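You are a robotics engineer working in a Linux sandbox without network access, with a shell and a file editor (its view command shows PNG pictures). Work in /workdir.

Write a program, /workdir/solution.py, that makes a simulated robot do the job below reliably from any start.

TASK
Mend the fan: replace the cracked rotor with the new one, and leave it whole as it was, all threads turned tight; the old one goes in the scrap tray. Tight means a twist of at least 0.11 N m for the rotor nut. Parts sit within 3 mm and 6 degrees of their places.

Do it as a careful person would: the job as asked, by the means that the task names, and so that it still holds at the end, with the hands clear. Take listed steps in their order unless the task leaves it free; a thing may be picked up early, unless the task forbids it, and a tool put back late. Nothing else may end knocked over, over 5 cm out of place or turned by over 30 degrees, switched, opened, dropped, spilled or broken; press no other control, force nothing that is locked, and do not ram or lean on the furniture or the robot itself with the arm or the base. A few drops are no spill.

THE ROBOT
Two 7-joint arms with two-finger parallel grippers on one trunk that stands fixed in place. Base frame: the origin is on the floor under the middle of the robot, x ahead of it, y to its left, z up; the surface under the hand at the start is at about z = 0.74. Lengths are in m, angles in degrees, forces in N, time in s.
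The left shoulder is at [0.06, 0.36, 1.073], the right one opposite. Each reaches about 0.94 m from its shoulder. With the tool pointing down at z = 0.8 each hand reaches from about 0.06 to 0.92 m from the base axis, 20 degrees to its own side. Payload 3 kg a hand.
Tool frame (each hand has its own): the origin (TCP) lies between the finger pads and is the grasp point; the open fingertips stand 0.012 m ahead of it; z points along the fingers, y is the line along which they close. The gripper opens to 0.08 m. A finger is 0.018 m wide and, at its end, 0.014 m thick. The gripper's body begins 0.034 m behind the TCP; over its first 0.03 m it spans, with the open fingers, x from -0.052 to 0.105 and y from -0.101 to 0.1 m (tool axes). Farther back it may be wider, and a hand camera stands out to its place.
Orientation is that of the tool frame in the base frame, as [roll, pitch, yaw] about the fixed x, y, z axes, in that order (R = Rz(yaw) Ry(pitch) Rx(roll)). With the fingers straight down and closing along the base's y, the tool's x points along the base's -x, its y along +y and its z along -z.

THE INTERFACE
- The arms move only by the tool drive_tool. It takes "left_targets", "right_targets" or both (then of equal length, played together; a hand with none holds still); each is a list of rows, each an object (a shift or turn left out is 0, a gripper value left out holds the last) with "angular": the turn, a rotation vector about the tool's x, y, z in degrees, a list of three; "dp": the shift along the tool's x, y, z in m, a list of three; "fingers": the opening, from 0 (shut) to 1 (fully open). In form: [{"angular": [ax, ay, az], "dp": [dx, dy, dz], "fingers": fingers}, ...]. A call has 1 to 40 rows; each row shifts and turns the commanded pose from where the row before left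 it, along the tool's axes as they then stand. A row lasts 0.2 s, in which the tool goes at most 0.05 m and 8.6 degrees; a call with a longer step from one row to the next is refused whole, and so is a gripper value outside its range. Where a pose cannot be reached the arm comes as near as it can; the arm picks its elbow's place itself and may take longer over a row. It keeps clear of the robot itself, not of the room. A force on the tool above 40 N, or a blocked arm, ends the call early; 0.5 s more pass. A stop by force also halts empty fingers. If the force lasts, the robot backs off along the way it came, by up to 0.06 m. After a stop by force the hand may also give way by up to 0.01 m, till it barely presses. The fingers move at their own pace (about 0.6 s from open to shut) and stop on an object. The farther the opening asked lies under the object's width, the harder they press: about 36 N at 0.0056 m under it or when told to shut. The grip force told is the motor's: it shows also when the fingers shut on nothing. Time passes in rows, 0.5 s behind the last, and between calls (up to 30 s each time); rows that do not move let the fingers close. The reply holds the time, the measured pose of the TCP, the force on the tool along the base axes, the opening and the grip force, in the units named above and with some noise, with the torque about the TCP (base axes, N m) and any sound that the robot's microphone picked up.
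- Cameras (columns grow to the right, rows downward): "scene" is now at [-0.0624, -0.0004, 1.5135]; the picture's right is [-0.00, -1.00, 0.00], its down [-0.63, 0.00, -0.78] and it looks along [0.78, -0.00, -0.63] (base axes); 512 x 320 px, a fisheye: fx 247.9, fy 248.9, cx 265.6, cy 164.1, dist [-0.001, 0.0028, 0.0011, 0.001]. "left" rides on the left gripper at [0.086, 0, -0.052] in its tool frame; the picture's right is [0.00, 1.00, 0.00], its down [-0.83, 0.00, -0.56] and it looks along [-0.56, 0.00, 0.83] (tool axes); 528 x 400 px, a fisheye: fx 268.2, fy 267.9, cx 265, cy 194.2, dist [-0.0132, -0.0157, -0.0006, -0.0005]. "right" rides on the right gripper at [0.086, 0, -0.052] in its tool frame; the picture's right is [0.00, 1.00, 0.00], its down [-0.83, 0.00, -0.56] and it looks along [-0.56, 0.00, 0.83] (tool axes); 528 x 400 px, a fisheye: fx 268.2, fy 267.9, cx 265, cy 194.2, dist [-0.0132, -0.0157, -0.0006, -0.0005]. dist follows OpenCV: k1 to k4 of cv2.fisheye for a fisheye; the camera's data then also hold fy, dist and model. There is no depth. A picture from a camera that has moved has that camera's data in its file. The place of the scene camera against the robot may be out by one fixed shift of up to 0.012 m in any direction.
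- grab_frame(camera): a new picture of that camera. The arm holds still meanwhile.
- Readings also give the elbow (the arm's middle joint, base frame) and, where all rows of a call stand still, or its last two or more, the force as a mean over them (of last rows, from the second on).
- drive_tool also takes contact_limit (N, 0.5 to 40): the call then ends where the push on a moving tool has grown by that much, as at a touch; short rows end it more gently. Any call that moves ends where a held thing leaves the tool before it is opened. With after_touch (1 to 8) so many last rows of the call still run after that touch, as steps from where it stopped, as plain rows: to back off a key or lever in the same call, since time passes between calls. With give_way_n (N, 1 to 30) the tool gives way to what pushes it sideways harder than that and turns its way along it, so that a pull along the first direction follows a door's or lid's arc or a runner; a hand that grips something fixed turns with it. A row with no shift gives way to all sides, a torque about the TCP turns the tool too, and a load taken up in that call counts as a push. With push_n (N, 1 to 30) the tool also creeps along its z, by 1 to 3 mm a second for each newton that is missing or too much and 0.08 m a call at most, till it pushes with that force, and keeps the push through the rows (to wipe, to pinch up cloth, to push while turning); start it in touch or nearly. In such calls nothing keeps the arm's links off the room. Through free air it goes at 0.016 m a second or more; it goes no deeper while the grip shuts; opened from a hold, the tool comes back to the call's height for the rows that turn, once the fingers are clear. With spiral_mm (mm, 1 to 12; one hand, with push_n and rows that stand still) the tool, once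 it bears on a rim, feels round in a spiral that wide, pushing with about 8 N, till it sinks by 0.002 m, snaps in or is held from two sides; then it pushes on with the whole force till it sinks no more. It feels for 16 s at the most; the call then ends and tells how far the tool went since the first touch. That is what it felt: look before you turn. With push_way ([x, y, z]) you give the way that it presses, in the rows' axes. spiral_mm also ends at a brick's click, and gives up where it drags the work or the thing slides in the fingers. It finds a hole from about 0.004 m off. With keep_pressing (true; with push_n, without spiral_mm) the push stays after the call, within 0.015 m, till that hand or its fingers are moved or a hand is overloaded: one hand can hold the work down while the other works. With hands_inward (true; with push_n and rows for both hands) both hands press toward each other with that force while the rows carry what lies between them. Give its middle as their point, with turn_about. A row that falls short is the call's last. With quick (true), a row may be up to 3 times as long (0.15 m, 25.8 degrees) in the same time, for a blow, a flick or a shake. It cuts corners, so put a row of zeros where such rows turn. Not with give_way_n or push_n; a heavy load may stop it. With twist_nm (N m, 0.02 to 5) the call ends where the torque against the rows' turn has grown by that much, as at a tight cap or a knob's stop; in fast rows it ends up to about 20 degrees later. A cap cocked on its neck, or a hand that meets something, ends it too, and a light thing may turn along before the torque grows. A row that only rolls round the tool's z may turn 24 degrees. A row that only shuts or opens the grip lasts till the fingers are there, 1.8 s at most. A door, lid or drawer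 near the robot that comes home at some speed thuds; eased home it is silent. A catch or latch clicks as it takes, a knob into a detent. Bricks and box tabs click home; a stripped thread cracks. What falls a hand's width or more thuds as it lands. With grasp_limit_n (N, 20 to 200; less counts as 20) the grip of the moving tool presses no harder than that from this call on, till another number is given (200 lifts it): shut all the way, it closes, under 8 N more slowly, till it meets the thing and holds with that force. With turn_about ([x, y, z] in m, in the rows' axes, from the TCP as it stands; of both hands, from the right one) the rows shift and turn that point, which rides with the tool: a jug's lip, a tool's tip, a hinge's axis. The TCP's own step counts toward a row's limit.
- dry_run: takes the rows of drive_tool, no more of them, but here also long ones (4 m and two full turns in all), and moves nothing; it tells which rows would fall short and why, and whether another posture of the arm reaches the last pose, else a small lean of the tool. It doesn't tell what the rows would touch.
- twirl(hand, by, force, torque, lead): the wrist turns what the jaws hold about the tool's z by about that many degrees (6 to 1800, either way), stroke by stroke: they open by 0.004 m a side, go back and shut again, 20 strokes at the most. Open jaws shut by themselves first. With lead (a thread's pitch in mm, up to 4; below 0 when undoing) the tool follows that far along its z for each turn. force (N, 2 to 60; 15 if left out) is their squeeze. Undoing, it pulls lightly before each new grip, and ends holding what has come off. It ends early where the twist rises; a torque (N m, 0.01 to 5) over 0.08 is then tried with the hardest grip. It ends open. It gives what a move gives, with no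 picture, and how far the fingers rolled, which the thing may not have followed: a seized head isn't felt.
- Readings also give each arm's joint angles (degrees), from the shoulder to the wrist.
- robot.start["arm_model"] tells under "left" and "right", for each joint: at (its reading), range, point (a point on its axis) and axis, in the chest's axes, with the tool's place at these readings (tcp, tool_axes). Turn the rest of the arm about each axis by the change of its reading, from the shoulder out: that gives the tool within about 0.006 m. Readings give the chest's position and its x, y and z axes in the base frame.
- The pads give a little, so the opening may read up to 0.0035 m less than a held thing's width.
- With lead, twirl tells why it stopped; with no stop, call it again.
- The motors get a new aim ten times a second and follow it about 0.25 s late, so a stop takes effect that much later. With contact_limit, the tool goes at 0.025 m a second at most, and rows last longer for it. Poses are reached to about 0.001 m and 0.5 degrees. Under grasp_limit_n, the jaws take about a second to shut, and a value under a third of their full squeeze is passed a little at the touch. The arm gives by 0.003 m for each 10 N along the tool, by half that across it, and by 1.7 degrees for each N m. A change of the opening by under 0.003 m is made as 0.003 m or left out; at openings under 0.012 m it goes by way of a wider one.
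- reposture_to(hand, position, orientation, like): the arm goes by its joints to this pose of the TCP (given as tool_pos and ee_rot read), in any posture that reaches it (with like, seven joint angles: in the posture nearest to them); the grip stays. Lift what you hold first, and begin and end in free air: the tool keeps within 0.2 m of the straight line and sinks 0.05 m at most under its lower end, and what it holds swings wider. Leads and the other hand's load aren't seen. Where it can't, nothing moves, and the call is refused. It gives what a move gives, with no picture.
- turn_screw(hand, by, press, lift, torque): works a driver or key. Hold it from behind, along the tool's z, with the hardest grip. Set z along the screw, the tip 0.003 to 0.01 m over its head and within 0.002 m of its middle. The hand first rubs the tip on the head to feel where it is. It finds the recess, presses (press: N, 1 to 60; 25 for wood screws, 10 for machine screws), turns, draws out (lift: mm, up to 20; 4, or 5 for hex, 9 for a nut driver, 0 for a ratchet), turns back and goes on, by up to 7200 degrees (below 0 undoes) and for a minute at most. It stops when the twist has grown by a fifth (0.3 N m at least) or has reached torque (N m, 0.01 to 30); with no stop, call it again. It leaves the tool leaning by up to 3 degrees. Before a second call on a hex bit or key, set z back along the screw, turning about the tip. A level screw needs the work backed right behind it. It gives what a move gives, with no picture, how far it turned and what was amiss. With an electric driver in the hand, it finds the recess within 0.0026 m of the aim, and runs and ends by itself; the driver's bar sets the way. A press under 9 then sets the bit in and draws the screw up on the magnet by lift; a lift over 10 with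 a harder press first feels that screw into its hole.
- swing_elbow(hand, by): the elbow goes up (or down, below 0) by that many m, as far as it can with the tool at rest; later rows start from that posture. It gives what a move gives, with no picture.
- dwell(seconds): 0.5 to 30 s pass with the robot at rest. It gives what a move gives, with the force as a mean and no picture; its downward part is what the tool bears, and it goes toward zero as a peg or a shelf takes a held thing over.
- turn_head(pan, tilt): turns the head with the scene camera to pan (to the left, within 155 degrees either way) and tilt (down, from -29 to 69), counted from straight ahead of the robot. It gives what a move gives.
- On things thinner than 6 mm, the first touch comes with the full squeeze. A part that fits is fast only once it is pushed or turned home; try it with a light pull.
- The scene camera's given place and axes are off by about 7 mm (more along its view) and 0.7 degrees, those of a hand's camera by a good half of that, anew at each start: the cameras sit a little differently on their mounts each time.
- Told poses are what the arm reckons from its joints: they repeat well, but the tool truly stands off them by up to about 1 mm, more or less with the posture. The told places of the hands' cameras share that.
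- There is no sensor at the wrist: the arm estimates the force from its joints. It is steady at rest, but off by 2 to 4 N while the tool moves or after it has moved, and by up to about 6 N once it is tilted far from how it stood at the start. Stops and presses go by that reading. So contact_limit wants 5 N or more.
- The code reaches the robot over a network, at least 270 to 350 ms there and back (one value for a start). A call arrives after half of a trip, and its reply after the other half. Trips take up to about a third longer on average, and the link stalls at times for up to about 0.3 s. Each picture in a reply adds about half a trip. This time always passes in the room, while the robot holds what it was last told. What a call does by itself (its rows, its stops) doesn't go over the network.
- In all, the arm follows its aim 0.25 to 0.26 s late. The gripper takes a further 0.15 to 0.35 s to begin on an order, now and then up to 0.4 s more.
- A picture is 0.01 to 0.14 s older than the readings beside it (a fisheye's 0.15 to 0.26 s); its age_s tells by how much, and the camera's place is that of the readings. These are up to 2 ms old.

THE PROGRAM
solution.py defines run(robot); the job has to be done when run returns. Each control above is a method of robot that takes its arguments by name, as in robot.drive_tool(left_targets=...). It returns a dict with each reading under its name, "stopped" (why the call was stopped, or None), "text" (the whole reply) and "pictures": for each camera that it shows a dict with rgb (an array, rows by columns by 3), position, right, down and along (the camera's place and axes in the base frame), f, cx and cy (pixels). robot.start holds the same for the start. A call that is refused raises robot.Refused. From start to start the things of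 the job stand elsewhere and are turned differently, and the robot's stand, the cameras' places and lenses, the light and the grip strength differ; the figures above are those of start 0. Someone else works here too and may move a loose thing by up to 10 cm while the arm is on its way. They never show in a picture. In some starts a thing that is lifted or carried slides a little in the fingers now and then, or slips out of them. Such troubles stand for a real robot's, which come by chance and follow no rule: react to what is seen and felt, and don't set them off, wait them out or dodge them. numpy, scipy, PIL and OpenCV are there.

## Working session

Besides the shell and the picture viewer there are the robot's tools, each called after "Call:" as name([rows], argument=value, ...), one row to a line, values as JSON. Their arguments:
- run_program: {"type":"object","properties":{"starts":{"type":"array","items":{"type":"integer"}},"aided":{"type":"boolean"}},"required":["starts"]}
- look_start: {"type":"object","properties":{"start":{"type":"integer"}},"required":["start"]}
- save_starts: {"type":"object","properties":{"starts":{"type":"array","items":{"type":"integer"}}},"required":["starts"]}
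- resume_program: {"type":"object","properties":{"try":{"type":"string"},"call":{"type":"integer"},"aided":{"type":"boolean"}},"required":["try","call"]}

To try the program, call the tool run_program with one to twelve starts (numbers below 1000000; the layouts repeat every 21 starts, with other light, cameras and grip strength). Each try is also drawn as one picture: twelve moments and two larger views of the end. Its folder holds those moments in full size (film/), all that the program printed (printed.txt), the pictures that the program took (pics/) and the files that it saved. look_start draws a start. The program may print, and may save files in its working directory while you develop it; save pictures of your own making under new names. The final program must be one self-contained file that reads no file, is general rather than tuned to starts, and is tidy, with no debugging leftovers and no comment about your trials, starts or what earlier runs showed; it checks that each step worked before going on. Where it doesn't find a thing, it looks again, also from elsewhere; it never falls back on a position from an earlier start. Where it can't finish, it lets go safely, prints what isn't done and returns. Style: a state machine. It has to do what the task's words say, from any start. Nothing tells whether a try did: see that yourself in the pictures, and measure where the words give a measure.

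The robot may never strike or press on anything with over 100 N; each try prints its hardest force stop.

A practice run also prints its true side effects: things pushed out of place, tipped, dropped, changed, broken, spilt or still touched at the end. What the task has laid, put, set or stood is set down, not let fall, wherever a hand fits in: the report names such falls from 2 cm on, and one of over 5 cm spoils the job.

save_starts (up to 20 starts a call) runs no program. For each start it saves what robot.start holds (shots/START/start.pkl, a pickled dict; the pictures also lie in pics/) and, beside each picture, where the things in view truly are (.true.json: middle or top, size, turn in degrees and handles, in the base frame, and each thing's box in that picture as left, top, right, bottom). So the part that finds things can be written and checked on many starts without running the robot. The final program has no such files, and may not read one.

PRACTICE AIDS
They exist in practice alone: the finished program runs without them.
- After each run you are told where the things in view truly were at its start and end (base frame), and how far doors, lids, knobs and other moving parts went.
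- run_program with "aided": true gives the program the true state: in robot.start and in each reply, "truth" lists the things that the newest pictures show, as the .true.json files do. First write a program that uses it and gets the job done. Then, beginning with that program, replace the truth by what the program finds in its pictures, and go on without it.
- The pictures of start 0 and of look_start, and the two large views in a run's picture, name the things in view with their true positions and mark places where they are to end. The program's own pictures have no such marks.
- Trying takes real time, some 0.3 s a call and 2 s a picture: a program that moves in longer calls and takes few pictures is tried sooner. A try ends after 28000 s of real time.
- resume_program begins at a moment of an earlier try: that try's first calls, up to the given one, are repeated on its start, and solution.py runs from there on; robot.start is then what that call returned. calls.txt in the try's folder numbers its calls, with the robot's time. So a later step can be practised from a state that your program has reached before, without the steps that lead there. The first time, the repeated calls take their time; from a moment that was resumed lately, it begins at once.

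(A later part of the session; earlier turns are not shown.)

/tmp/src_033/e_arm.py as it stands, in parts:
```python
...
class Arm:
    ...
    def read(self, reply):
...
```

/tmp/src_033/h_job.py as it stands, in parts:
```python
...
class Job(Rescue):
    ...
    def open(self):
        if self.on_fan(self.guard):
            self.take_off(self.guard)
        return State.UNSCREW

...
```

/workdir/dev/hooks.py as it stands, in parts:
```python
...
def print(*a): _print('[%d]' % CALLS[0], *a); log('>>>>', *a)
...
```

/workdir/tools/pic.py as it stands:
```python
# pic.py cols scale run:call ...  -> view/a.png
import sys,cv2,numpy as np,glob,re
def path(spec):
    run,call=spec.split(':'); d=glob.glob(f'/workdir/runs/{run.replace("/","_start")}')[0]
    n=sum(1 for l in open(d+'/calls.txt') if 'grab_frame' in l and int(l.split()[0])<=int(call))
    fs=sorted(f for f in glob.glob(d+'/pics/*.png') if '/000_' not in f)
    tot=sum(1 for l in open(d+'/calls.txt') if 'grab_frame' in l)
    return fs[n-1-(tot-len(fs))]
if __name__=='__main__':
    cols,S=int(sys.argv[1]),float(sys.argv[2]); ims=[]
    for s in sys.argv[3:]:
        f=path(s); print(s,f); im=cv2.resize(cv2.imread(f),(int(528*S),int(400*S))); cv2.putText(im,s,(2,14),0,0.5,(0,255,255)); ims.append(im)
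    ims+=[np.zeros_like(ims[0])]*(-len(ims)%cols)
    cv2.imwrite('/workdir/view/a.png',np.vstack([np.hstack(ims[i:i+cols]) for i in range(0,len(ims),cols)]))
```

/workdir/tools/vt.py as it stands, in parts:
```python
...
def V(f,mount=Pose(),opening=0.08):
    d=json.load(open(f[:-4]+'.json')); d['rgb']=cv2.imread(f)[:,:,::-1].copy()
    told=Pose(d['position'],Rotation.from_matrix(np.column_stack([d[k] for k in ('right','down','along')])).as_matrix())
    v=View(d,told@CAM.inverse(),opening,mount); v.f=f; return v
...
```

```bash
cd /workdir && cat src/c_vision.py src/b_shapes.py
```

```text
# ---------------------------------------------------------------- vision

def ramp(value, low, high):
    return np.clip((value - low) / (high - low), 0, 1)


# How well a pixel fits a colour, from the logarithms of its red and its blue over its green.
TINTS = {
    'red': lambda r, b: ramp(r, 0.33, 0.6),
    'green': lambda r, b: ramp(-r, 0.08, 0.25) * ramp(-b, -0.15, -0.03),
    'blue': lambda r, b: ramp(b, 0.06, 0.22),
    'ochre': lambda r, b: ramp(-b - r, 0.08, 0.24) * ramp(r, 0.0, 0.08),
    'cream': lambda r, b: ramp(-r, -0.15, -0.09) * ramp(r, -0.16, -0.08) * (0.2 + 0.8 * ramp(r - b, 0.01, 0.08)),
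    'grey': lambda r, b: ramp(b - r, -0.26, -0.1) * ramp(r, -0.22, -0.12),
    'wood': lambda r, b: ramp(r, 0.06, 0.12) * ramp(-r, -0.5, -0.4) * ramp(b + r, -0.2, -0.12) * ramp(-b, 0.02, 0.08),
}
EDGE_COLOURS = np.array([[0.2, 0.35, 0.1], [1.0, -1.0, 0.0], [0.4, 0.4, -0.8]], np.float32)


def sample(image, uv):
    uv = np.asarray(uv, np.float32)
    return cv2.remap(image, uv[..., 0], uv[..., 1], cv2.INTER_LINEAR)


class View:
    """A hand camera's picture, with the place it was taken from."""

    def __init__(self, picture, tool, opening, mount):
        self.picture, self.tool = picture, tool
        axes = np.column_stack([picture[key] for key in ('right', 'down', 'along')])
        self.told = Pose(picture['position'], Rotation.from_matrix(axes).as_matrix())
        self.camera, self.calibrated = self.told @ (mount or Pose()), mount is not None
        rgb = np.asarray(picture['rgb'], np.float32)
        height, width = rgb.shape[:2]
        housing = rgb[-16:, np.r_[width // 5:width * 3 // 10, width * 7 // 10:width * 4 // 5]]
        white = np.median(housing.reshape(-1, 3), axis=0) + 1
        rgb = rgb * (white[1] / white)
        self.colours = rgb @ EDGE_COLOURS.T
        logs = np.log(cv2.GaussianBlur(rgb, (0, 0), 0.8) + 4)
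        self.clear = self.unhidden(height, width, opening)
        self.chroma = self.without_cast(logs[..., 0] - logs[..., 1], logs[..., 2] - logs[..., 1])
        self.tints = {}

    def without_cast(self, r, b):
        """Green light on the housing, which serves as white, leaves a purple cast; the table's wood shows how much."""
        wood = (TINTS['wood'](r, b) * self.clear > 0.5) & (r - b > 0.33)
        cast = max(np.median((r + b)[wood]) / 2 + 0.01, 0) if wood.mean() > 0.03 else 0
        return r - cast, b - cast

    def unhidden(self, height, width, opening):
        """1 where neither the lens barrel nor the gripper hides the scene."""
        mask = np.zeros((height, width), np.float32)
        cv2.circle(mask, (round(self.picture['cx']), round(self.picture['cy'])), round(self.picture['f']), 1, -1)
        edge = self.project(self.tool([(0.034, y, -0.031) for y in np.linspace(-0.1, 0.1, 15)]))
        cv2.fillPoly(mask, [np.vstack([edge, [(width, height), (0, height)]]).astype(np.int32)], 0)
        for side in (-1, 1):
            for section in zip(FINGER[:-1], FINGER[1:]):
                corners = [(x, side * (opening / 2 + y), z)
                           for z, inner, outer in section for y in (inner, outer) for x in (-0.0105, 0.0105)]
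                cv2.fillConvexPoly(mask, cv2.convexHull(self.project(self.tool(corners)).astype(np.int32)), 0)
        return mask

    def in_tool_frame(self):
        view = copy.copy(self)
        view.camera = self.tool.inverse() @ self.camera
        return view

    def tint(self, name):
        if name not in self.tints:
            self.tints[name] = TINTS[name](*self.chroma).astype(np.float32)
        return self.tints[name]

    def project(self, points, camera=None):
        camera, lens = camera or self.camera, self.picture
        local = (points - camera.p) @ camera.R
        across = np.maximum(np.hypot(local[..., 0], local[..., 1]), 1e-9)
        angle = np.arctan2(across, local[..., 2])
        bent = angle * np.polyval([*lens['dist'][::-1], 1], np.minimum(angle, 1.3) ** 2)
        return local[..., :2] * (bent / across)[..., None] * [lens['f'], lens['fy']] + [lens['cx'], lens['cy']]

    def from_above(self, tint, cells, z):
        """A tint as it lies on a level grid at height z, and where that grid is seen."""
        uv = self.project(cells + UP * z)
        seen = sample(self.clear, uv)
        return sample(self.tint(tint), uv) * seen, seen

    def outline(self, shape, pose, spacing=3.0):
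        """Points along a shape's visible silhouette: in its frame, in the picture, their normals and tints."""
        loops = []
        for tint, points in shape:
            rays = unit(pose(points) - self.camera.p)
            middle = unit(rays.mean(axis=0))
            right = unit(np.cross(middle, self.camera.R[:, 1] + 1e-4))
            flat = np.column_stack([rays @ right, rays @ np.cross(middle, right)]) / (rays @ middle)[:, None]
            order = cv2.convexHull(flat.astype(np.float32), returnPoints=False)[:, 0]
            loop = points[np.append(order, order[0])]
            length = np.append(0, np.linalg.norm(np.diff(self.project(pose(loop)), axis=0), axis=1).cumsum())
            stops = np.linspace(0, length[-1], int(np.clip(length[-1] / spacing, 12, 300)), endpoint=False)
            loop = np.column_stack([np.interp(stops, length, column) for column in loop.T])
            loops.append((tint, loop, self.project(pose(loop))))
        found = []
        for tint, loop, uv in loops:
            if tint is None:
                continue
            free = self.clear.copy()
            for other, _, cover in loops:
                if cover is not uv and (other == tint or tint == 'grey'):
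                    cv2.fillPoly(free, [cover.round().astype(np.int32)], 0)
            along = unit(np.roll(uv, -1, axis=0) - np.roll(uv, 1, axis=0))
            normal = np.column_stack([along[:, 1], -along[:, 0]])
            seen = sample(free, [uv, uv + 2 * normal]).min(axis=0) > 0.99
            if seen.any():
                found.append((tint, loop[seen], uv[seen], normal[seen]))
        return found

    def edges(self, shape, pose, reach):
        """For points of the silhouette, the edge found within reach pixels and how sure it is."""
        steps = np.arange(-reach - 1.5, reach + 1.6, 0.5)
        found = [np.zeros((0, 8))]
        for tint, points, uv, normal in self.outline(shape, pose):
            line = uv[:, None] + steps[:, None] * normal[:, None]
            beside = normal[:, None, ::-1] * [1, -1]
            inside = sum(sample(self.tint(tint), line + k * beside) for k in (-1, 0, 1)) / 3
            if reach > 3:
                slope = inside[:, :-4] - inside[:, 4:]
                sure = ramp(slope.max(axis=1), 0.15, 0.45)
            else:
                colour = sum(sample(self.colours, line + k * beside) for k in (-1, 0, 1)) / 3
                contrast = colour[:, :4].mean(axis=1) - colour[:, -4:].mean(axis=1)
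                level = np.einsum('nkc,nc->nk', colour, unit(contrast))
                slope = level[:, :-4] + level[:, 1:-3] - level[:, 3:-1] - level[:, 4:]
                sure = ramp(slope.max(axis=1), 5, 20) * ramp(inside[:, :5].max(axis=1), 0.1, 0.5)
            offsets = steps[2:-2]
            peak = 1 + (slope * (1 - 0.4 * (offsets / offsets[-1]) ** 2))[:, 1:-1].argmax(axis=1)
            before, top, after = (slope[np.arange(len(uv)), peak + k] for k in (-1, 0, 1))
            sharpness = np.maximum(2 * top - before - after, 1e-6)
            shift = offsets[peak] + np.clip(0.25 * (after - before) / sharpness, -0.5, 0.5)
            found.append(np.column_stack([points, uv + shift[:, None] * normal, normal, sure]))
        return np.split(np.vstack(found), [3, 5, 7], axis=1)


# How far a fit may shift (m) and turn (degrees) a thing, or a camera on its mount.
STANDING = np.array([0.01, 0.01, 0, 0, 0, 10])
ROUGH = np.array([0.01, 0.01, 0.005, 0, 0, 10])
GRIPPED = np.array([0.003, 0.0005, 0.0002, 0.3, 0.3, 4])
SLID = np.array([0.0004, 0.0004, 0.003, 1, 1.5, 4])
THREADED = np.array([0.0003, 0.0003, 0.004, 0, 0, 0])
MOUNT = np.array([0.004, 0.004, 0.004, 0.4, 0.4, 0.4])


def fit(views, shape, pose, slack, mount=None, reaches=(9, 6, 4, 2.5, 1.5, 1.5)):
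    """Lay a shape's silhouette on the edges in the views, and correct the camera's mount too if one is given.

    Gives the pose, the share of the silhouette that lies on edges, and the mount.
    """
    scale = np.concatenate([slack, MOUNT * (mount is not None)])
    loose = np.flatnonzero(scale)
    state = np.zeros(12)

    def misses(state, edges):
        step = state * scale
        moved, seat = pose.nudged(step[:6]), mount and mount.nudged(step[6:])
        return np.concatenate([((view.project(moved(points), seat and view.told @ seat) - uv) * normal).sum(axis=1)
                               for view, (points, uv, normal, _) in zip(views, edges)])

    for reach in reaches:
        for view in views if mount else ():
            view.camera = view.told @ mount.nudged((state * scale)[6:])
        edges = [view.edges(shape, pose.nudged((state * scale)[:6]), reach) for view in views]
        sure = np.concatenate([edge[3][:, 0] for edge in edges])
        if len(sure) < 12:
            return pose, 0.0, mount
        for _ in range(3):
            miss = misses(state, edges)
            slopes = np.column_stack([(misses(state + 0.01 * np.eye(12)[k], edges) - miss) / 0.01 for k in loose])
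            weight = sure / (1 + (miss / (0.4 * reach)) ** 2) ** 2 / reach ** 2
            normal = slopes.T @ (slopes * weight[:, None]) + np.eye(len(loose))
            state[loose] -= np.linalg.solve(normal, slopes.T @ (miss * weight) + state[loose])
    step = state * scale
    tolerance = np.interp(np.linalg.norm(pose.p - views[0].camera.p), (0.12, 0.17), (1.2, 0.9))
    match = np.mean((sure > 0.3) & (np.abs(misses(state, edges)) < tolerance))
    return pose.nudged(step[:6]), match, mount and mount.nudged(step[6:])


def grid(middle, radius, cell):
    steps = np.arange(-round(radius / cell), round(radius / cell) + 1) * cell
    x, y = np.meshgrid(middle[0] + steps, middle[1] + steps, indexing='ij')
    return np.stack([x, y, np.zeros_like(x)], axis=-1)


def guesses(view, kind, near, radius, z, cell=0.003):
    """The likeliest upright poses at height z within radius of a point, going by the kind's marks."""
    margin = math.ceil(0.15 / cell)
    cells = grid(near, radius + margin * cell, cell)
    inner = cells[margin:-margin, margin:-margin]
    size = len(inner)
    yaws = np.arange(0, kind.period or 1, 6)
    score = np.zeros((len(yaws), size, size), np.float32)
    for tint, points, weight in kind.marks:
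        image, seen = view.from_above(tint, cells, z + points[0, 2])
        image = (image + 0.4 * (1 - seen)) * (weight / len(points))
        for layer, yaw in zip(score, yaws):
            for i, j, _ in (points @ spin(yaw).T / cell).round().astype(int) + margin:
                layer += image[i:i + size, j:j + size]
    best = score.max(axis=0)
    for _ in range(5):
        i, j = np.unravel_index(best.argmax(), best.shape)
        if best[i, j] < 0.25:
            return
        yield upright(inner[i, j], z, yaws[score[:, i, j].argmax()])
        best[np.linalg.norm(inner - inner[i, j], axis=-1) < 0.02] = 0


def find(view, kind, expected, radius):
    """Poses in which things of a kind stand upright, as high as expected and within radius of it; the nearest first."""
    found, rises = [], (0,) if view.calibrated else (0, -0.012, 0.012)
    likely = [guess for rise in rises for guess in guesses(view, kind, expected.p, radius, expected.p[2] + rise)]
    for guess in [expected, *likely]:
        for slack in (STANDING, ROUGH) if view.calibrated else (ROUGH,):
            pose, match, _ = fit([view], kind.shape, guess, slack)
            around = view.project(pose(np.vstack([points for _, points, _ in kind.marks])))
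            if match > (0.5 if sample(view.clear, [around]).mean() > 0.75 else 0.75 if guess is expected else 1):
                found.append((apart(pose.p, expected.p) - 0.1 * match, pose))
                break
    return [pose for _, pose in sorted(found, key=lambda entry: entry[0])]


def find_mount(views, kind, expected):
    """Fit a standing thing and the camera's mount together, starting from where each view alone puts the thing."""
    slopes, shifts = [0.1 * np.eye(5)], [np.zeros(5)]
    for view in views:
        for pose in find(view, kind, expected, 0.05)[:1]:
            slopes.append(np.column_stack([np.eye(3)[:, :2], -view.told.R]))
            shifts.append(pose.p - expected.p)
    x, y, *offset = np.linalg.lstsq(np.vstack(slopes), np.concatenate(shifts), rcond=None)[0]
    pose, mount = expected + (x, y, 0), Pose(offset)
    for _ in range(2):
        pose, match, mount = fit(views, kind.shape, pose, STANDING, mount)
    return pose, match, mount


def tumbled_guesses(views, kind, near, radius, cell=0.004):
    """The likeliest poses, at any height and turned any way, within radius of a point; the best first."""
    cells, heights = grid(near, radius + kind.radius, cell), np.arange(TABLE - 0.02, TABLE + 0.24, cell)
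    volumes = {}
    for tint in {tint for tint, _, _ in kind.marks}:
        total, seen = sum(np.stack([view.from_above(tint, cells, z) for z in heights], axis=-1) for view in views)
        volumes[tint] = total / np.maximum(seen, len(views) - 1)
    corner, last = cells[0, 0] + UP * heights[0], np.array(total.shape) - 1
    hull, marks = kind.hull[::4], kind.marks
    if kind.small:
        middle = hull.mean(axis=0)
        marks = [(marks[0][0], middle + (hull - middle) * scale, weight) for scale, weight in ((0.75, 1), (1.5, -1))]

    def merit(p, R):
        score = -50 * np.maximum(TABLE - 0.003 - p[:, 2] - (R[:, 2] @ hull.T).min(axis=1), 0)
        for tint, points, weight in marks:
            index = np.clip((p[:, None] + points @ R.swapaxes(1, 2) - corner) / cell + 0.5, 0, last).astype(int)
            score += weight * volumes[tint][tuple(index.T)].mean(axis=0)
        return score

    random = np.random.default_rng(0)
    tint, points, _ = marks[0]
    odds = volumes[tint].astype(float).ravel() ** 6 + 1e-12
    voxels = np.column_stack(np.unravel_index(random.choice(len(odds), 150000, p=odds / odds.sum()), total.shape))
    R = Rotation.random(len(voxels), random).as_matrix()
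    p = corner + voxels * cell - np.einsum('nij,nj->ni', R, random.choice(points, len(R)))
    for count, shift in [(4000, 0.006)] * 12 + [(1500, 0.002)] * 12:
        score = merit(p, R)
        keep = score.argsort()[::-1][:count]
        p, R, score = p[keep], R[keep], score[keep]
        trial = (p + random.normal(0, shift, p.shape),
                 Rotation.from_rotvec(random.normal(0, 20 * shift, p.shape)).as_matrix() @ R)
        better = merit(*trial) > score
        p[better], R[better] = trial[0][better], trial[1][better]
    middles = p + R @ points.mean(axis=0)
    for _ in range(30):
        best = score.argmax()
        if score[best] < 0.15:
            return
        yield Pose(p[best], R[best])
        close = np.linalg.norm(middles - middles[best], axis=1) < 0.02
        score[close] -= np.where(R[close, :, 2] @ R[best, :, 2] > 0.8, 1, 0.02)


def bore_down(views, kind, pose):
    """A small part's pose, turned end over end if the dark bore shows at its top or is missing from its underside."""
    evidence = 0.0
    for view, (z, facing) in itertools.product(views, ((0, -1), (kind.height, 1))):
        square_on = facing * unit(view.camera.p - pose(UP * z)) @ pose.R[:, 2]
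        bore, wall = (np.median(sample(view.colours, [view.project(pose(ring(radius, z)))])[..., 0])
                      for radius in (0.0015, 0.0055))
        evidence += facing * ramp(square_on, 0.2, 0.6) * (1 - 2 * ramp((wall + 2) / (bore + 2), 1.12, 1.36))
    return pose if evidence >= 0 else pose @ Pose(UP * kind.height, rotation([180, 0, 0]))


def find_tumbled(views, kind, near, radius):
    """Poses in which things of a kind lie any way up within radius of a point, seen from all round; the best first."""
    found, slack = [], np.repeat([0.004, 0.3 / kind.radius], 3)
    for guess in tumbled_guesses(views, kind, near, radius):
        pose, match, _ = fit(views, kind.shape, guess, slack, reaches=(12, 9, 6, 4, 4, 2.5, 1.5, 1.5))
        if kind.small and match > 0.2:
            pose, match, _ = fit(views, kind.shape, bore_down(views, kind, pose), slack)
            pose = bore_down(views, kind, pose)
        if match > 0.45:
            found.append((match, pose))
    return [pose for _, pose in sorted(found, key=lambda entry: -entry[0])]


# ---------------------------------------------------------------- the parts

def ring(radius, z, count=36):
    return np.array([polar(radius, a, z) for a in np.linspace(0, 360, count, endpoint=False)])


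def lathe(*profile, count=36):
    """Points of a round body with the given (radius, height) profile."""
    return np.vstack([ring(radius, z, count) for radius, z in profile])


def square(half, z, corner=0.0):
    """Points round a square with rounded corners."""
    side = [(half, y, z) for y in np.linspace(corner - half, half - corner, 7)]
    side.append(polar((half - corner) * 2 ** 0.5 + corner, 45, z))
    return np.vstack([np.array(side) @ spin(a).T for a in (0, 90, 180, 270)])


def threefold(points):
    return [np.asarray(points) @ spin(a).T for a in (0, 120, 240)]


@dataclass(eq=False)
class Kind:
    """What is known of a kind of thing, in a frame at the middle of its underside."""
    shape: list           # convex pieces (tint, points); a piece with no tint only hides grey ones
    marks: list           # (tint, level points, weight): where that tint is, or is not, seen from above
    bulk: list            # columns (x, y, radius, top) that a hand keeps clear of
    period: float = 0.0   # the turn after which it looks the same; 0 if round
    grip: float = 0.0     # the height of the TCP in an upright grip
    width: float = 0.0    # the opening that holds it
    ears: tuple = ()      # (point, width) of the lugs or blades by which it can be turned over

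    @property
    def hull(self):
        return np.vstack([points for _, points in self.shape])

    @property
    def height(self):
        return self.hull[:, 2].max()

    @property
    def radius(self):
        return max(math.hypot(x, y) + radius for x, y, radius, _ in self.bulk)

    @property
    def small(self):
        return self.radius < 0.02

    def columns(self, pose):
        return [(*pose((x, y, 0))[:2], radius, pose.p[2] + top) for x, y, radius, top in self.bulk]


ROTOR_SEAT, GUARD_SEAT, NUT_SEAT, CLIP_SEAT, SHAFT_TOP, STUD_TOP = 0.112, 0.137, 0.140, 0.141, 0.151, 0.155
TRAY_FLOOR = TABLE + 0.004
THREAD_PITCH_MM, TIGHT = 1.25, 0.11
STUDS = [polar(0.0988, a) for a in (180, 60, -60)]
FINGER = [(0.0135, -0.001, 0.015), (-0.012, -0.001, 0.017), (-0.034, 0.008, 0.036)]
BLADE = np.array([(16.5, -10, 3.6), (35.4, -27.7, 2.4), (47, -33.7, 3), (59.2, -31, 4.7), (69.3, -16.1, 7.3),
                  (71.1, 0, 9.7), (69.3, 16.1, 12), (59.2, 31, 14.5), (47, 33.7, 16), (35.4, 27.7, 16.3),
                  (17.3, 10.2, 15.1)]) / 1000


def rim(low, high):
    """The grey ring, with its three lugs, where the guard meets the fan."""
    return ([('grey', lathe((0.088, low), (0.088, high), count=120))]
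            + [('grey', lathe((0.0119, low + 0.0005), (0.0119, high)) + stud) for stud in STUDS])


def lug_marks(z):
    return [('grey', np.vstack([ring(0.008, z, 6) + stud for stud in STUDS]), 0.5), ('grey', ring(0.102, z, 18), -0.5)]


def lug_bulk(top):
    return [(stud[0], stud[1], 0.012, top) for stud in STUDS]


def dome(z):
    return [('green', lathe((0.0209, z + 0.0332), (0.0209, z + 0.045), (0.019, z + 0.047))),
            (None, lathe((0.08, z + 0.006), (0.081, z + 0.024), (0.068, z + 0.032)))]


def dome_bulk(z):
    return [(0, 0, 0.088, z + 0.004), (0, 0, 0.082, z + 0.032), (0, 0, 0.05, z + 0.035), (0, 0, 0.021, z + 0.047)]


def knob_marks(z):
    return [('green', ring(0.012, z + 0.043, 8), 0.6), ('green', ring(0.04, z + 0.043, 12), -0.6)]


def rotor(tint):
    blades = np.vstack(threefold([polar(r, a, 0.01) for r in (0.032, 0.048, 0.063) for a in (-26, -13, 0, 13, 26)]))
    gaps = threefold([polar(r, a, 0.01) for r in (0.045, 0.065) for a in (48, 60, 72)])
    around = np.vstack([ring(0.08, 0.01, 18), *gaps])
    return Kind([(tint, points) for points in [lathe((0.019, 0), (0.019, 0.028)), *threefold(BLADE)]],
                [(tint, blades, 1), (tint, around, -1)], [(0, 0, 0.072, 0.016), (0, 0, 0.019, 0.028)],
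                period=120, grip=0.029, width=0.037,
                ears=tuple((point, 0.0655) for point in threefold((0.048, 0, 0.0095))))


OLD_ROTOR, NEW_ROTOR = rotor('ochre'), rotor('blue')
CLIP = Kind([('red', lathe((0.0079, 0), (0.0079, 0.016), (0.0063, 0.0177)))],
            [('red', ring(0.004, 0.009, 6), 1), ('red', ring(0.022, 0.009, 12), -1)],
            [(0, 0, 0.008, 0.018)], grip=0.02, width=0.015)
NUT = Kind([('cream', lathe((0.0152, 0), (0.0152, 0.0156), (0.012, 0.0192), (0.006, 0.022)))],
           [('cream', ring(0.009, 0.014, 8), 1), ('cream', ring(0.03, 0.014, 12), -1)],
           [(0, 0, 0.015, 0.022)], grip=0.0155, width=0.029)
SHAFT = Kind([], [], [(0, 0, 0.005, SHAFT_TOP - ROTOR_SEAT)], grip=0.029, width=0.008)
GUARD = Kind(rim(0, 0.004) + dome(0), knob_marks(0) + lug_marks(0.004),
             dome_bulk(0) + lug_bulk(0.004), period=120, grip=0.0485, width=0.041,
             ears=tuple((stud * 1.04 + UP * 0.002, 0.023) for stud in STUDS))
TRAY = Kind([('grey', np.vstack([square(0.083, 0, 0.011), square(0.083, 0.025, 0.011)]))],
            [('grey', square(0.072, 0.012), 1), ('grey', square(0.1, 0.012), -1)], [(0, 0, 0.112, 0.025)], period=90)
OPEN_FAN = Kind(rim(0.131, GUARD_SEAT),
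                [('grey', ring(0.085, 0.136), 0.7), ('grey', ring(0.094, 0.136), -0.5), *lug_marks(0.136)],
                [(0, 0, 0.088, 0.09), (0, 0, 0.005, SHAFT_TOP), *lug_bulk(0.152),
                 *[(x, y, 0.004, top) for x, y, top in ring(0.085, GUARD_SEAT)]], period=120)
SHUT_FAN = Kind(rim(0.131, CLIP_SEAT) + dome(GUARD_SEAT),
                [*knob_marks(GUARD_SEAT), *lug_marks(CLIP_SEAT), ('red', np.array(STUDS) + UP * 0.15, 0.6)],
                dome_bulk(GUARD_SEAT) + lug_bulk(0.16), period=120)
```

```bash
cd /workdir && python3 tools/pic.py 4 0.75 036/147:109 036/147:111 036/147:121 036/147:123 036/147:140 036/147:142 036/147:152 036/147:154 036/147:171 036/147:173 036/147:183 036/147:185 >/dev/null
```

```text
(no output)
```

View /workdir/view/a.png

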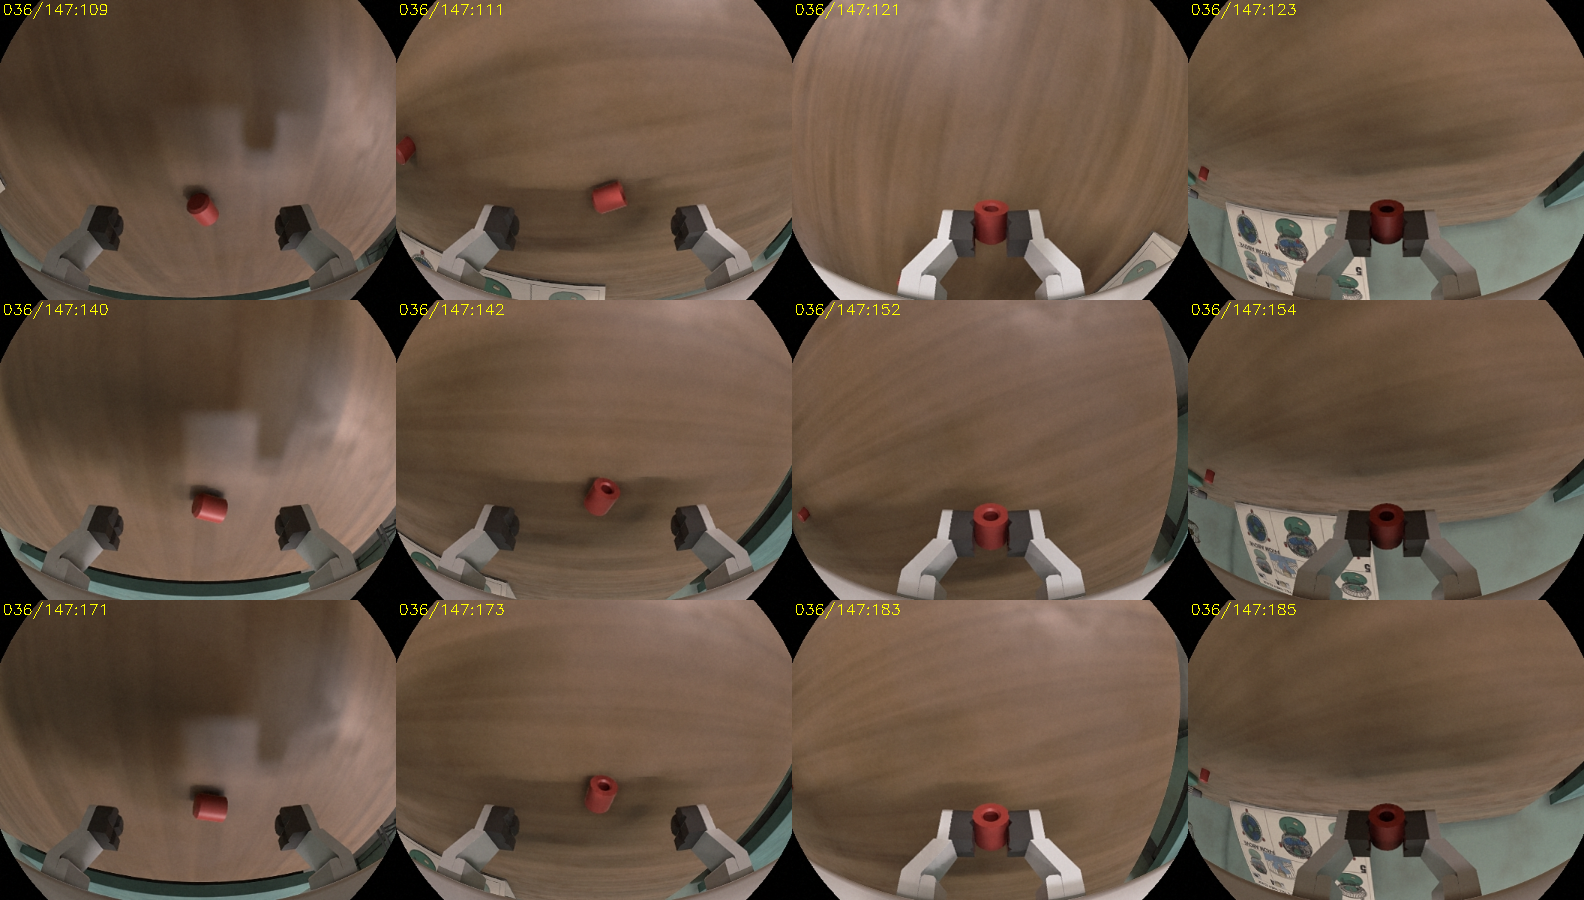

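```bash
cd /workdir && cat tools/vt.py | head -30; cat tools/fake.py; cat src/d_reach.py
```

```text
import json,glob,sys,time
exec(''.join(open('/workdir/src/%s.py'%n).read() for n in ('a_geometry','b_shapes','c_vision')))
np.set_printoptions(suppress=True,precision=4,linewidth=200)
CAM=Pose([0.086,0,-0.052],np.column_stack([[0,1,0],[-math.cos(math.radians(34.2)),0,-math.sin(math.radians(34.2))],[-math.sin(math.radians(34.2)),0,math.cos(math.radians(34.2))]]))
def V(f,mount=Pose(),opening=0.08):
    d=json.load(open(f[:-4]+'.json')); d['rgb']=cv2.imread(f)[:,:,::-1].copy()
    told=Pose(d['position'],Rotation.from_matrix(np.column_stack([d[k] for k in ('right','down','along')])).as_matrix())
    v=View(d,told@CAM.inverse(),opening,mount); v.f=f; return v
def draw(v,shape,pose,S=2,crop=None):
    im=cv2.resize(v.picture['rgb'][:,:,::-1]*(0.6+0.4*v.clear[...,None]),None,fx=S,fy=S,interpolation=cv2.INTER_CUBIC).clip(0,255).astype(np.uint8)
    P,uv,n,sure=v.edges(shape,pose,1.5); q=v.project(pose(P)); m=np.abs(((q-uv)*n).sum(1))
    for a,s,e in zip(q,sure[:,0],m):
        cv2.circle(im,tuple(int(x) for x in ((a+0.5)*S-0.5)*16),14,(0,255,0) if s>0.3 and e<0.9 else (255,0,255) if s>0.3 else (255,0,0),-1,cv2.LINE_AA,4)
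    if crop and len(q):
        c=((q.min(0)+q.max(0))/2*S); h=int((q.max(0)-q.min(0)).max()*S*0.6)+8
        im=cv2.resize(cv2.getRectSubPix(im,(2*h,2*h),tuple(c)),(crop,crop))
    elif crop: im=cv2.resize(im,(crop,crop))
    cv2.putText(im,'/'.join(v.f.split('/')[-3::2]),(2,12),0,0.4,(0,255,255))
    return im
def sheet(ims,cols,name='a'):
    ims=list(ims)+[np.zeros_like(ims[0])]*(-len(ims)%cols)
    cv2.imwrite('/workdir/view/%s.png'%name,np.vstack([np.hstack(ims[i:i+cols]) for i in range(0,len(ims),cols)]))
def sh(p): return '%s yaw %.2f tilt %.2f'%(p.p,p.yaw,p.tilt)
def shm(m): return '%s %s'%((m.p*1000).round(2),Rotation.from_matrix(m.R).as_rotvec(degrees=True).round(2))
sys.path.insert(0,'/workdir/tools'); from pic import path as picpath
import re,ast
def RV(spec):
    """view of run/start:call with the run's mount and opening"""
    f=picpath(spec); side=f[:-4].split('_')[-1]; call=int(spec.split(':')[1]); mount=None; op=0.08
    for l in open('/'.join(f.split('/')[:-2])+'/log.txt'):
# flow/planning smoke test with perfect senses: fake.py start...
import sys,json,pickle,time,traceback; sys.path.insert(0,'/workdir')
import solution as S
from solution import *
class R:
    class Refused(Exception): pass
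    def __init__(s,n):
        s.start=pickle.load(open(f'/workdir/shots/{n}/start.pkl','rb')); s.n=0; s.rows=0
        s.P={k:Pose(s.start[k+'_tool_pos'],Rotation.from_euler('xyz',s.start[k+'_ee_rot'],degrees=True).as_matrix()) for k in SIGN}; s.o={k:0.08 for k in SIGN}
    def rep(s):
        d={'text':'snap'}
        for k,P in s.P.items():
            d.update({k+'_tool_pos':P.p,k+'_ee_rot':Rotation.from_matrix(P.R).as_euler('xyz',degrees=True),k+'_force':[0,0,0],k+'_moment':[0,0,.5*any(f.name=='move' for f in traceback.extract_stack()[-5:])],k+'_opening':s.o[k],k+'_grasp_force':0,k+'_joint angles':[0]*6+[float(Posture(k,P.p,P.R).roll)]})
        return d
    def drive_tool(s,**kw):
        s.n+=1
        for k in SIGN:
            bad=0
            for r in kw.get(k+'_targets',[]):
                s.rows+=1
                assert np.linalg.norm(r.get('dp',0))<=0.05 and np.linalg.norm(r.get('angular',0))<=8.6,r
                s.P[k]=s.P[k]@Pose(r.get('dp',[0,0,0]),rotation(r.get('angular',[0,0,0])))
                if 'fingers' in r: assert 0<=r['fingers']<=1; s.o[k]=r['fingers']*0.08
                p=Posture(k,s.P[k].p,s.P[k].R)
                if not p.reachable(): bad=(s.P[k].p.round(3),*[round(float(x),3) for x in (p.span,p.bend,p.twist,p.roll)])
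            if bad and (s.__dict__.setdefault('m',[]).append(0) or len(s.m)<4): print('   unreachable',k,bad,[f.name for f in traceback.extract_stack()[-7:-2]])
        return s.rep()
    def dry_run(s,**k): print("dry",len(k["right_targets"]),end=" "); return {'text':''}
    def dwell(s,**k): return s.rep()
    def twirl(s,by,**k):
        s.o['left']=0.029 if by<0 else 0.037
        return {**s.rep(),'stopped':'come off' if by<0 else 'twist'}
def spot(s,view,t,r,z=None):
    if t.pose is None: t.pose=upright(TRUE[t.name],TABLE)
    return True
def grasp(s,arm,part,w=None): arm.robot.o[arm.side]=arm.opening=w or part.kind.width
def sink(s,z,beyond=0,limit=6,step=0): s.move(s.aim.at(z)); return 0
_sd=Bench.set_down
def sd(s,arm,tool,tilt=0):
    p=arm.load; _sd(s,arm,tool,tilt); print('  ',arm.side[0],p.name,(p.pose.p-s.fan_home.pose.p)[:2].round(2),'tilt %d tool %s z %s'%(tilt,tool.p.round(2),tool.R[:,2].round(2)) if tool.R[2,2]>-0.8 else '',end=';')
Bench.spot=spot; Bench.grasp=grasp; Arm.sink=sink; Bench.set_down=sd
Arm.look=lambda s:None; Bench.note_bare_table=lambda s,v:None; Arm.check_hold=lambda a,v=0:a.mind_load()
Arm.bear_down=lambda s,t,f,stride:s.move(t)
S.fit=lambda v,sh,p,sl,m=None,reaches=0:(p,1,m)
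S.find_mount=lambda v,k,p:(p,1,Pose())
FANS={**dict.fromkeys((0,8,10,16,17,18,19),(0.71,0.15)),1:(0.76,0.10),6:(0.76,0.10),**dict.fromkeys((2,3,9,12),(0.71,0.10)),4:(0.71,0.25),**dict.fromkeys((5,7,14,20),(0.71,0.20)),11:(0.76,0.15),13:(0.76,0.25),15:(0.76,0.20)}
def make(n):
    global TRUE
    T={t['name']:t['centre'] for c in ('scene','right','left') for t in json.load(open(f'/workdir/shots/{n}/pics/000_{c}.true.json'))['things'] if 'centre' in t}
    f=np.array([*FANS[int(n)%21],0.8]); TRUE={'fan':f,'scrap tray':f+(0.095,-0.4,0),'new rotor':T['new rotor']}
    r=R(n); j=Job(r); d=j.cells-TRUE['fan']
    j.bare=(d[...,0]>-0.205)&(d[...,0]<0.49)&(d[...,1]<0.62)&(d[...,1]>-0.72)&~((d[...,0]>0.15)&(abs(d[...,1])<0.24))
    return r,j
if __name__=='__main__':
  for n in sys.argv[1:]:
    r,j=make(n); t=time.time(); print(n,TRUE['fan'][:2].round(2),TRUE['new rotor']); j.run(); print('   calls',r.n,'rows',r.rows,'cpu %.0f'%(time.time()-t))
# ---------------------------------------------------------------- reach and clearance

SHOULDER = {'left': np.array([0.06, 0.36, 1.073]), 'right': np.array([0.06, -0.36, 1.073])}
SIGN = {'left': 1, 'right': -1}
FINGERS_DOWN = np.diag([-1.0, 1.0, -1.0])
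REST = {side: Pose([0.5, 0.42 * sign, 1.04], FINGERS_DOWN) for side, sign in SIGN.items()}
FULL_SPAN = 0.709
CRUISE = TABLE + 0.24
DESCENT = 0.01  # the most that a hand goes down in one row, so that a stop by force comes in time
WITHIN_BOTH = np.array([0.6, 0.12, TABLE])

# Balls (x, y, z, radius) in the tool frame that cover the gripper, its camera and the wrist; the fingers come last.
HAND = np.array([(0, y, z, 0.027) for y in np.linspace(-0.08, 0.08, 7) for z in (-0.056, -0.085)]
                + [(x, y, -0.122, 0.025) for x in (-0.015, 0.015) for y in (-0.07, 0.07)]
                + [(0.093, 0, -0.063, 0.021), (0.06, 0, -0.08, 0.015), (-0.032, 0, -0.062, 0.028)]
                + [(0, 0, z, 0.048) for z in (-0.13, -0.17, -0.21, -0.25)]
                + [(0, y, -0.025, 0.018) for y in (-0.022, 0.022)])


def attitude(yaw=0.0, lean=0.0, roll=0.0):
    """Fingers down with the camera on the robot's side, then rolled, leaned forward and turned to a bearing."""
    return spin(yaw) @ rotation([0, -lean, 0]) @ spin(roll) @ FINGERS_DOWN


def outward(side, point):
    return bearing(point - SHOULDER[side])


def tip_depth(R):
    """How far the lowest corner of the fingertips lies under the TCP."""
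    return np.abs(R[..., 2, :]) @ [0.009, 0.014, 0.012]


def dot(a, b):
    return (a * b).sum(axis=-1, keepdims=True)


class Posture:
    """How an arm stands, elbow up, for one tool pose or for arrays of them."""

    def __init__(self, side, p, R):
        self.side, self.p, self.R = side, p, R
        z = R[..., 2]
        flange = p - 0.207 * z
        self.forearm = unit(SHOULDER[side] - flange)
        for _ in range(3):
            offset = unit(self.forearm - dot(self.forearm, z) * z)
            self.wrist = flange + 0.088 * offset
            span = np.linalg.norm(SHOULDER[side] - self.wrist, axis=-1, keepdims=True)
            line = (SHOULDER[side] - self.wrist) / span
            rise = np.arccos(np.minimum(1, (span ** 2 + 0.3928 ** 2 - 0.3266 ** 2) / (2 * span * 0.3928))) + 0.211
            self.forearm = line * np.cos(rise) + unit(UP - line[..., 2:] * line) * np.sin(rise)
        self.span = span[..., 0]
        self.bend = np.degrees(np.arccos(np.clip(-dot(self.forearm, z), -1, 1)))[..., 0]
        self.hinge = unit(np.cross(self.forearm, z))
        self.twist = np.degrees(np.arccos(np.clip(dot(self.hinge, unit(np.cross(UP, self.forearm))), -1, 1)))[..., 0]
        roll = np.degrees(np.arctan2(dot(offset, R[..., 1]), dot(offset, R[..., 0])))[..., 0] * SIGN[side]
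        self.roll = wrap(roll + 45) - 45

    def reachable(self, barely=False):
        span, roll = (FULL_SPAN + 0.002, 160) if barely else (FULL_SPAN, 158)
        return (self.span < span) & (self.bend > 20) & (self.twist < 115) & (np.abs(self.roll + 45) < roll)

    def balls(self, forearm_radius=0.056):
        """Balls that cover the forearm and the hand; the fingers come last."""
        arm = [self.wrist + self.forearm * d for d in np.arange(0, 0.3, 0.05)]
        arm += [self.wrist + self.forearm * d + self.hinge * SIGN[self.side] * 0.075 for d in np.arange(0, 0.16, 0.05)]
        centres = np.concatenate([np.stack(arm, -2), self.p[..., None, :] + HAND[:, :3] @ self.R.swapaxes(-1, -2)], -2)
        radii = np.broadcast_to(np.append([forearm_radius] * len(arm), HAND[:, 3]), centres.shape[:-1])
        return np.concatenate([centres, radii[..., None]], -1)


def postures(side, poses):
    return Posture(side, np.array([pose.p for pose in poses]), np.array([pose.R for pose in poses]))


def gap(many, one):
    """The least room between each set of balls in `many` and the set `one`."""
    room = (cdist(many[..., :3].reshape(-1, 3), one[:, :3]) - one[:, 3]).min(axis=1)
    return (room.reshape(many.shape[:-1]) - many[..., 3]).min(axis=-1)


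def clearance(balls, columns):
    """The least room between each set of balls and the table with columns (x, y, radius, top) on it."""
    x, y, z, radius = np.moveaxis(balls, -1, 0)
    room = [np.hypot(np.maximum(np.hypot(x - cx, y - cy) - r, 0), np.maximum(z - top, 0)) for cx, cy, r, top in columns]
    return (np.min([z - TABLE, *room], axis=0) - radius).min(axis=-1)


def route(side, start, targets, step=0.04, swing=8.0, roll=None):
    """Tool poses, a row apart, through the targets; the wrist goes the way round that its range allows."""
    poses = []
    roll = Posture(side, start.p, start.R).roll if roll is None else roll
    for target in targets:
        axis = np.cross(start.R[:, 2], target.R[:, 2])
        tilt = unit(axis) * math.degrees(math.atan2(np.linalg.norm(axis), start.R[:, 2] @ target.R[:, 2]))
        twist = bearing(((rotation(tilt) @ start.R).T @ target.R)[:, 0])
        end_roll = Posture(side, target.p, target.R).roll
        if -205 < end_roll < 115:
            wanted = (roll - end_roll) * SIGN[side]
            twist = wanted + wrap(twist - wanted)
        shift = target.p - start.p
        needed = max(1, np.linalg.norm(shift) / step, -shift[2] / DESCENT, math.hypot(*tilt, twist) / swing)
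        count = math.ceil(needed - 0.01)
        poses += [Pose(start.p + shift * t, rotation(tilt * t) @ start.R @ spin(twist * t))
                  for t in np.arange(1, count + 1) / count]
        start, roll = target, end_roll
    return poses


def steadying_holds(centre, columns):
    """Ways for the shut right hand to bear down on the guard: the spots, from its centre, and the postures."""
    spots = np.vstack([UP * 0.184, ring(0.042, 0.171, 18), ring(0.065, 0.169, 18)])
    turns = np.array([attitude(outward('right', centre) + yaw, lean, roll) for yaw in range(-60, 61, 12)
                      for lean in (30, 40, 50, 60, 70, 78) for roll in range(-180, 180, 20)])
    spots, turns = np.repeat(spots, len(turns), axis=0), np.tile(turns, (len(spots), 1, 1))
    tips = centre + spots + UP * (tip_depth(turns) + 0.012 * turns[:, 2, 2])[:, None]
    hold = Posture('right', tips - 0.012 * turns[..., 2], turns)
    balls = hold.balls()
    good = (hold.reachable() & (hold.bend > 30) & (np.abs(hold.roll + 45) < 140)
            & (clearance(balls[:, :-2], columns) > 0.008) & (clearance(balls, columns) > -0.003))
    return spots[good], Posture('right', hold.p[good], turns[good])


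def unlike(holds, merit, count=8):
    """The holds with the most merit, leaving out those turned much like a better one."""
    merit = merit.copy()
    for _ in range(count):
        best = merit.argmax()
        if merit[best] > 0:
            yield Pose(holds.p[best], holds.R[best])
            merit[(holds.R * holds.R[best]).sum(axis=(1, 2)) > 2.7] = 0


def plan_pulls(centre, clip, columns):
    """Grips on a clip, each with holds for the right hand; those that pull hardest without tipping the fan first."""
    spots, holds = steadying_holds(centre, columns)
    balls = holds.balls()
    press, weight, footing = 30, 14, 0.134
    pulls = np.arange(0, 40, 0.25)
    moments = np.linalg.norm(press * spots[:, None, :2] - pulls[:, None] * (clip - centre)[:2], axis=2)
    strongest = np.minimum(0.25 * (moments < footing * (weight + press - pulls)).sum(axis=1), 29)
    plans = {}
    for skew, flip, lean in itertools.product((0, -16, 16), (0, 180), (0, -5, 5, -10, 10, -14, 14, -18, 18)):
        R = attitude(bearing(clip - centre) + skew + flip, lean)
        grip = Posture('left', clip + UP * (0.002 + tip_depth(R)), R)
        if grip.reachable() and len(spots) and clearance(grip.balls()[:-2], columns) > 0.004:
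            room = gap(balls, grip.balls())
            strain = 0.04 * (abs(lean) + abs(skew)) + 0.3 * np.maximum(holds.twist - 105, 0)
            merit = (strongest + 120 * np.minimum(room, 0.03) - strain) * (room > 0.015)
            if merit.max() > plans.get((skew, flip), [0])[0]:
                plans[skew, flip] = merit.max(), Pose(grip.p, R), unlike(holds, merit)
    return [plan[1:] for plan in sorted(plans.values(), key=lambda plan: -plan[0])]


def plan_approach(grip, hover, columns):
    """Stations by which the right hand gets from its rest to a pose beside the left hand with the most room."""
    left = Posture('left', grip.p, grip.R).balls()

    def room(stations, start=REST['right']):
        way = postures('right', route('right', start, stations, step=0.015))
        balls = way.balls()
        free = np.minimum(gap(balls, left), 0.01 + clearance(balls[:, :-2], columns))
        tips = clearance(np.column_stack([way.p, np.full(len(way.p), 0.016)])[:, None], columns)
        return -np.sum(np.exp(-np.minimum(free, 0.015 + tips) / 0.008)) - 0.1 * np.sum(~way.reachable())

    direct = route('right', REST['right'], [hover])
    turns = [direct[round((len(direct) - 1) * share)].R for share in (0.6, 0.8, 1)]
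    nears = [hover + polar(0.05, a, z) for a in range(-220, 0, 20) for z in (0.0, 0.015, 0.035)]
    ways = [[Pose(near.p + polar(r, a, 0.02), R), near, hover]
            for near in sorted(nears, key=lambda near: room([hover], near))[-4:]
            for r in (0.08, 0.15) for a in (-180, -155, -130, -100, -70) for R in turns]
    return max(ways, key=room)
```

```bash
cd /workdir && cat > /tmp/q.py <<'E'
exec(open('/workdir/tools/vt.py').read())
for c in (121,123,152,154,183,185,214,216,245,247,276,278,307,309,338,340,369):
    v=V(picpath(f'036/147:{c}')); R=v.tool.R
    print(c,v.tool.p,'lean %.0f'%np.degrees(np.arccos(-R[2,2])),'z',R[:,2].round(2),'x',R[:,0].round(2))
E
python3 /tmp/q.py; python3 tools/pic.py 4 0.75 036/147:338 036/147:340 036/147:357 036/147:369 036/147:373 036/147:383 036/147:385 036/147:389 036/147:408 036/147:410 036/147:426 036/147:434 036/147:449 036/147:455 036/147:457 036/147:461 >/dev/null
```

```text
121 [0.8117 0.4616 0.8074] lean 20 z [-0.1   0.33 -0.94] x [-0.27  0.9   0.35]
123 [0.7593 0.5902 0.796 ] lean 26 z [ 0.4  -0.17 -0.9 ] x [-0.85  0.29 -0.44]
152 [0.7747 0.5838 0.8054] lean 12 z [-0.19  0.07 -0.98] x [-0.91  0.36  0.2 ]
154 [0.7616 0.5901 0.7919] lean 28 z [ 0.42 -0.21 -0.88] x [-0.82  0.33 -0.47]
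183 [0.7797 0.5824 0.8026] lean 11 z [-0.19  0.04 -0.98] x [-0.96  0.21  0.2 ]
185 [0.7634 0.5879 0.7893] lean 28 z [ 0.43 -0.2  -0.88] x [-0.83  0.31 -0.47]
214 [0.7681 0.5868 0.802 ] lean 11 z [-0.19  0.04 -0.98] x [-0.95  0.23  0.2 ]
216 [0.7631 0.5881 0.7892] lean 28 z [ 0.41 -0.23 -0.88] x [-0.8   0.37 -0.47]
245 [0.7636 0.5838 0.8077] lean 12 z [-0.19  0.06 -0.98] x [-0.94  0.29  0.2 ]
247 [0.759  0.5888 0.795 ] lean 27 z [ 0.43 -0.16 -0.89] x [-0.86  0.24 -0.46]
276 [0.7656 0.5866 0.8051] lean 11 z [-0.19  0.03 -0.98] x [-0.96  0.18  0.2 ]
278 [0.762  0.5895 0.7949] lean 28 z [ 0.43 -0.19 -0.88] x [-0.84  0.28 -0.47]
307 [0.7747 0.5884 0.8058] lean 12 z [-0.2   0.04 -0.98] x [-0.97  0.16  0.2 ]
309 [0.7601 0.5899 0.795 ] lean 28 z [ 0.41 -0.24 -0.88] x [-0.77  0.42 -0.47]
338 [0.7778 0.5849 0.8049] lean 11 z [-0.18  0.08 -0.98] x [-0.89  0.41  0.2 ]
340 [0.761  0.5871 0.7921] lean 28 z [ 0.41 -0.24 -0.88] x [-0.8   0.38 -0.47]
369 [0.7736 0.583  0.8022] lean 11 z [-0.18  0.05 -0.98] x [-0.94  0.27  0.19]
```

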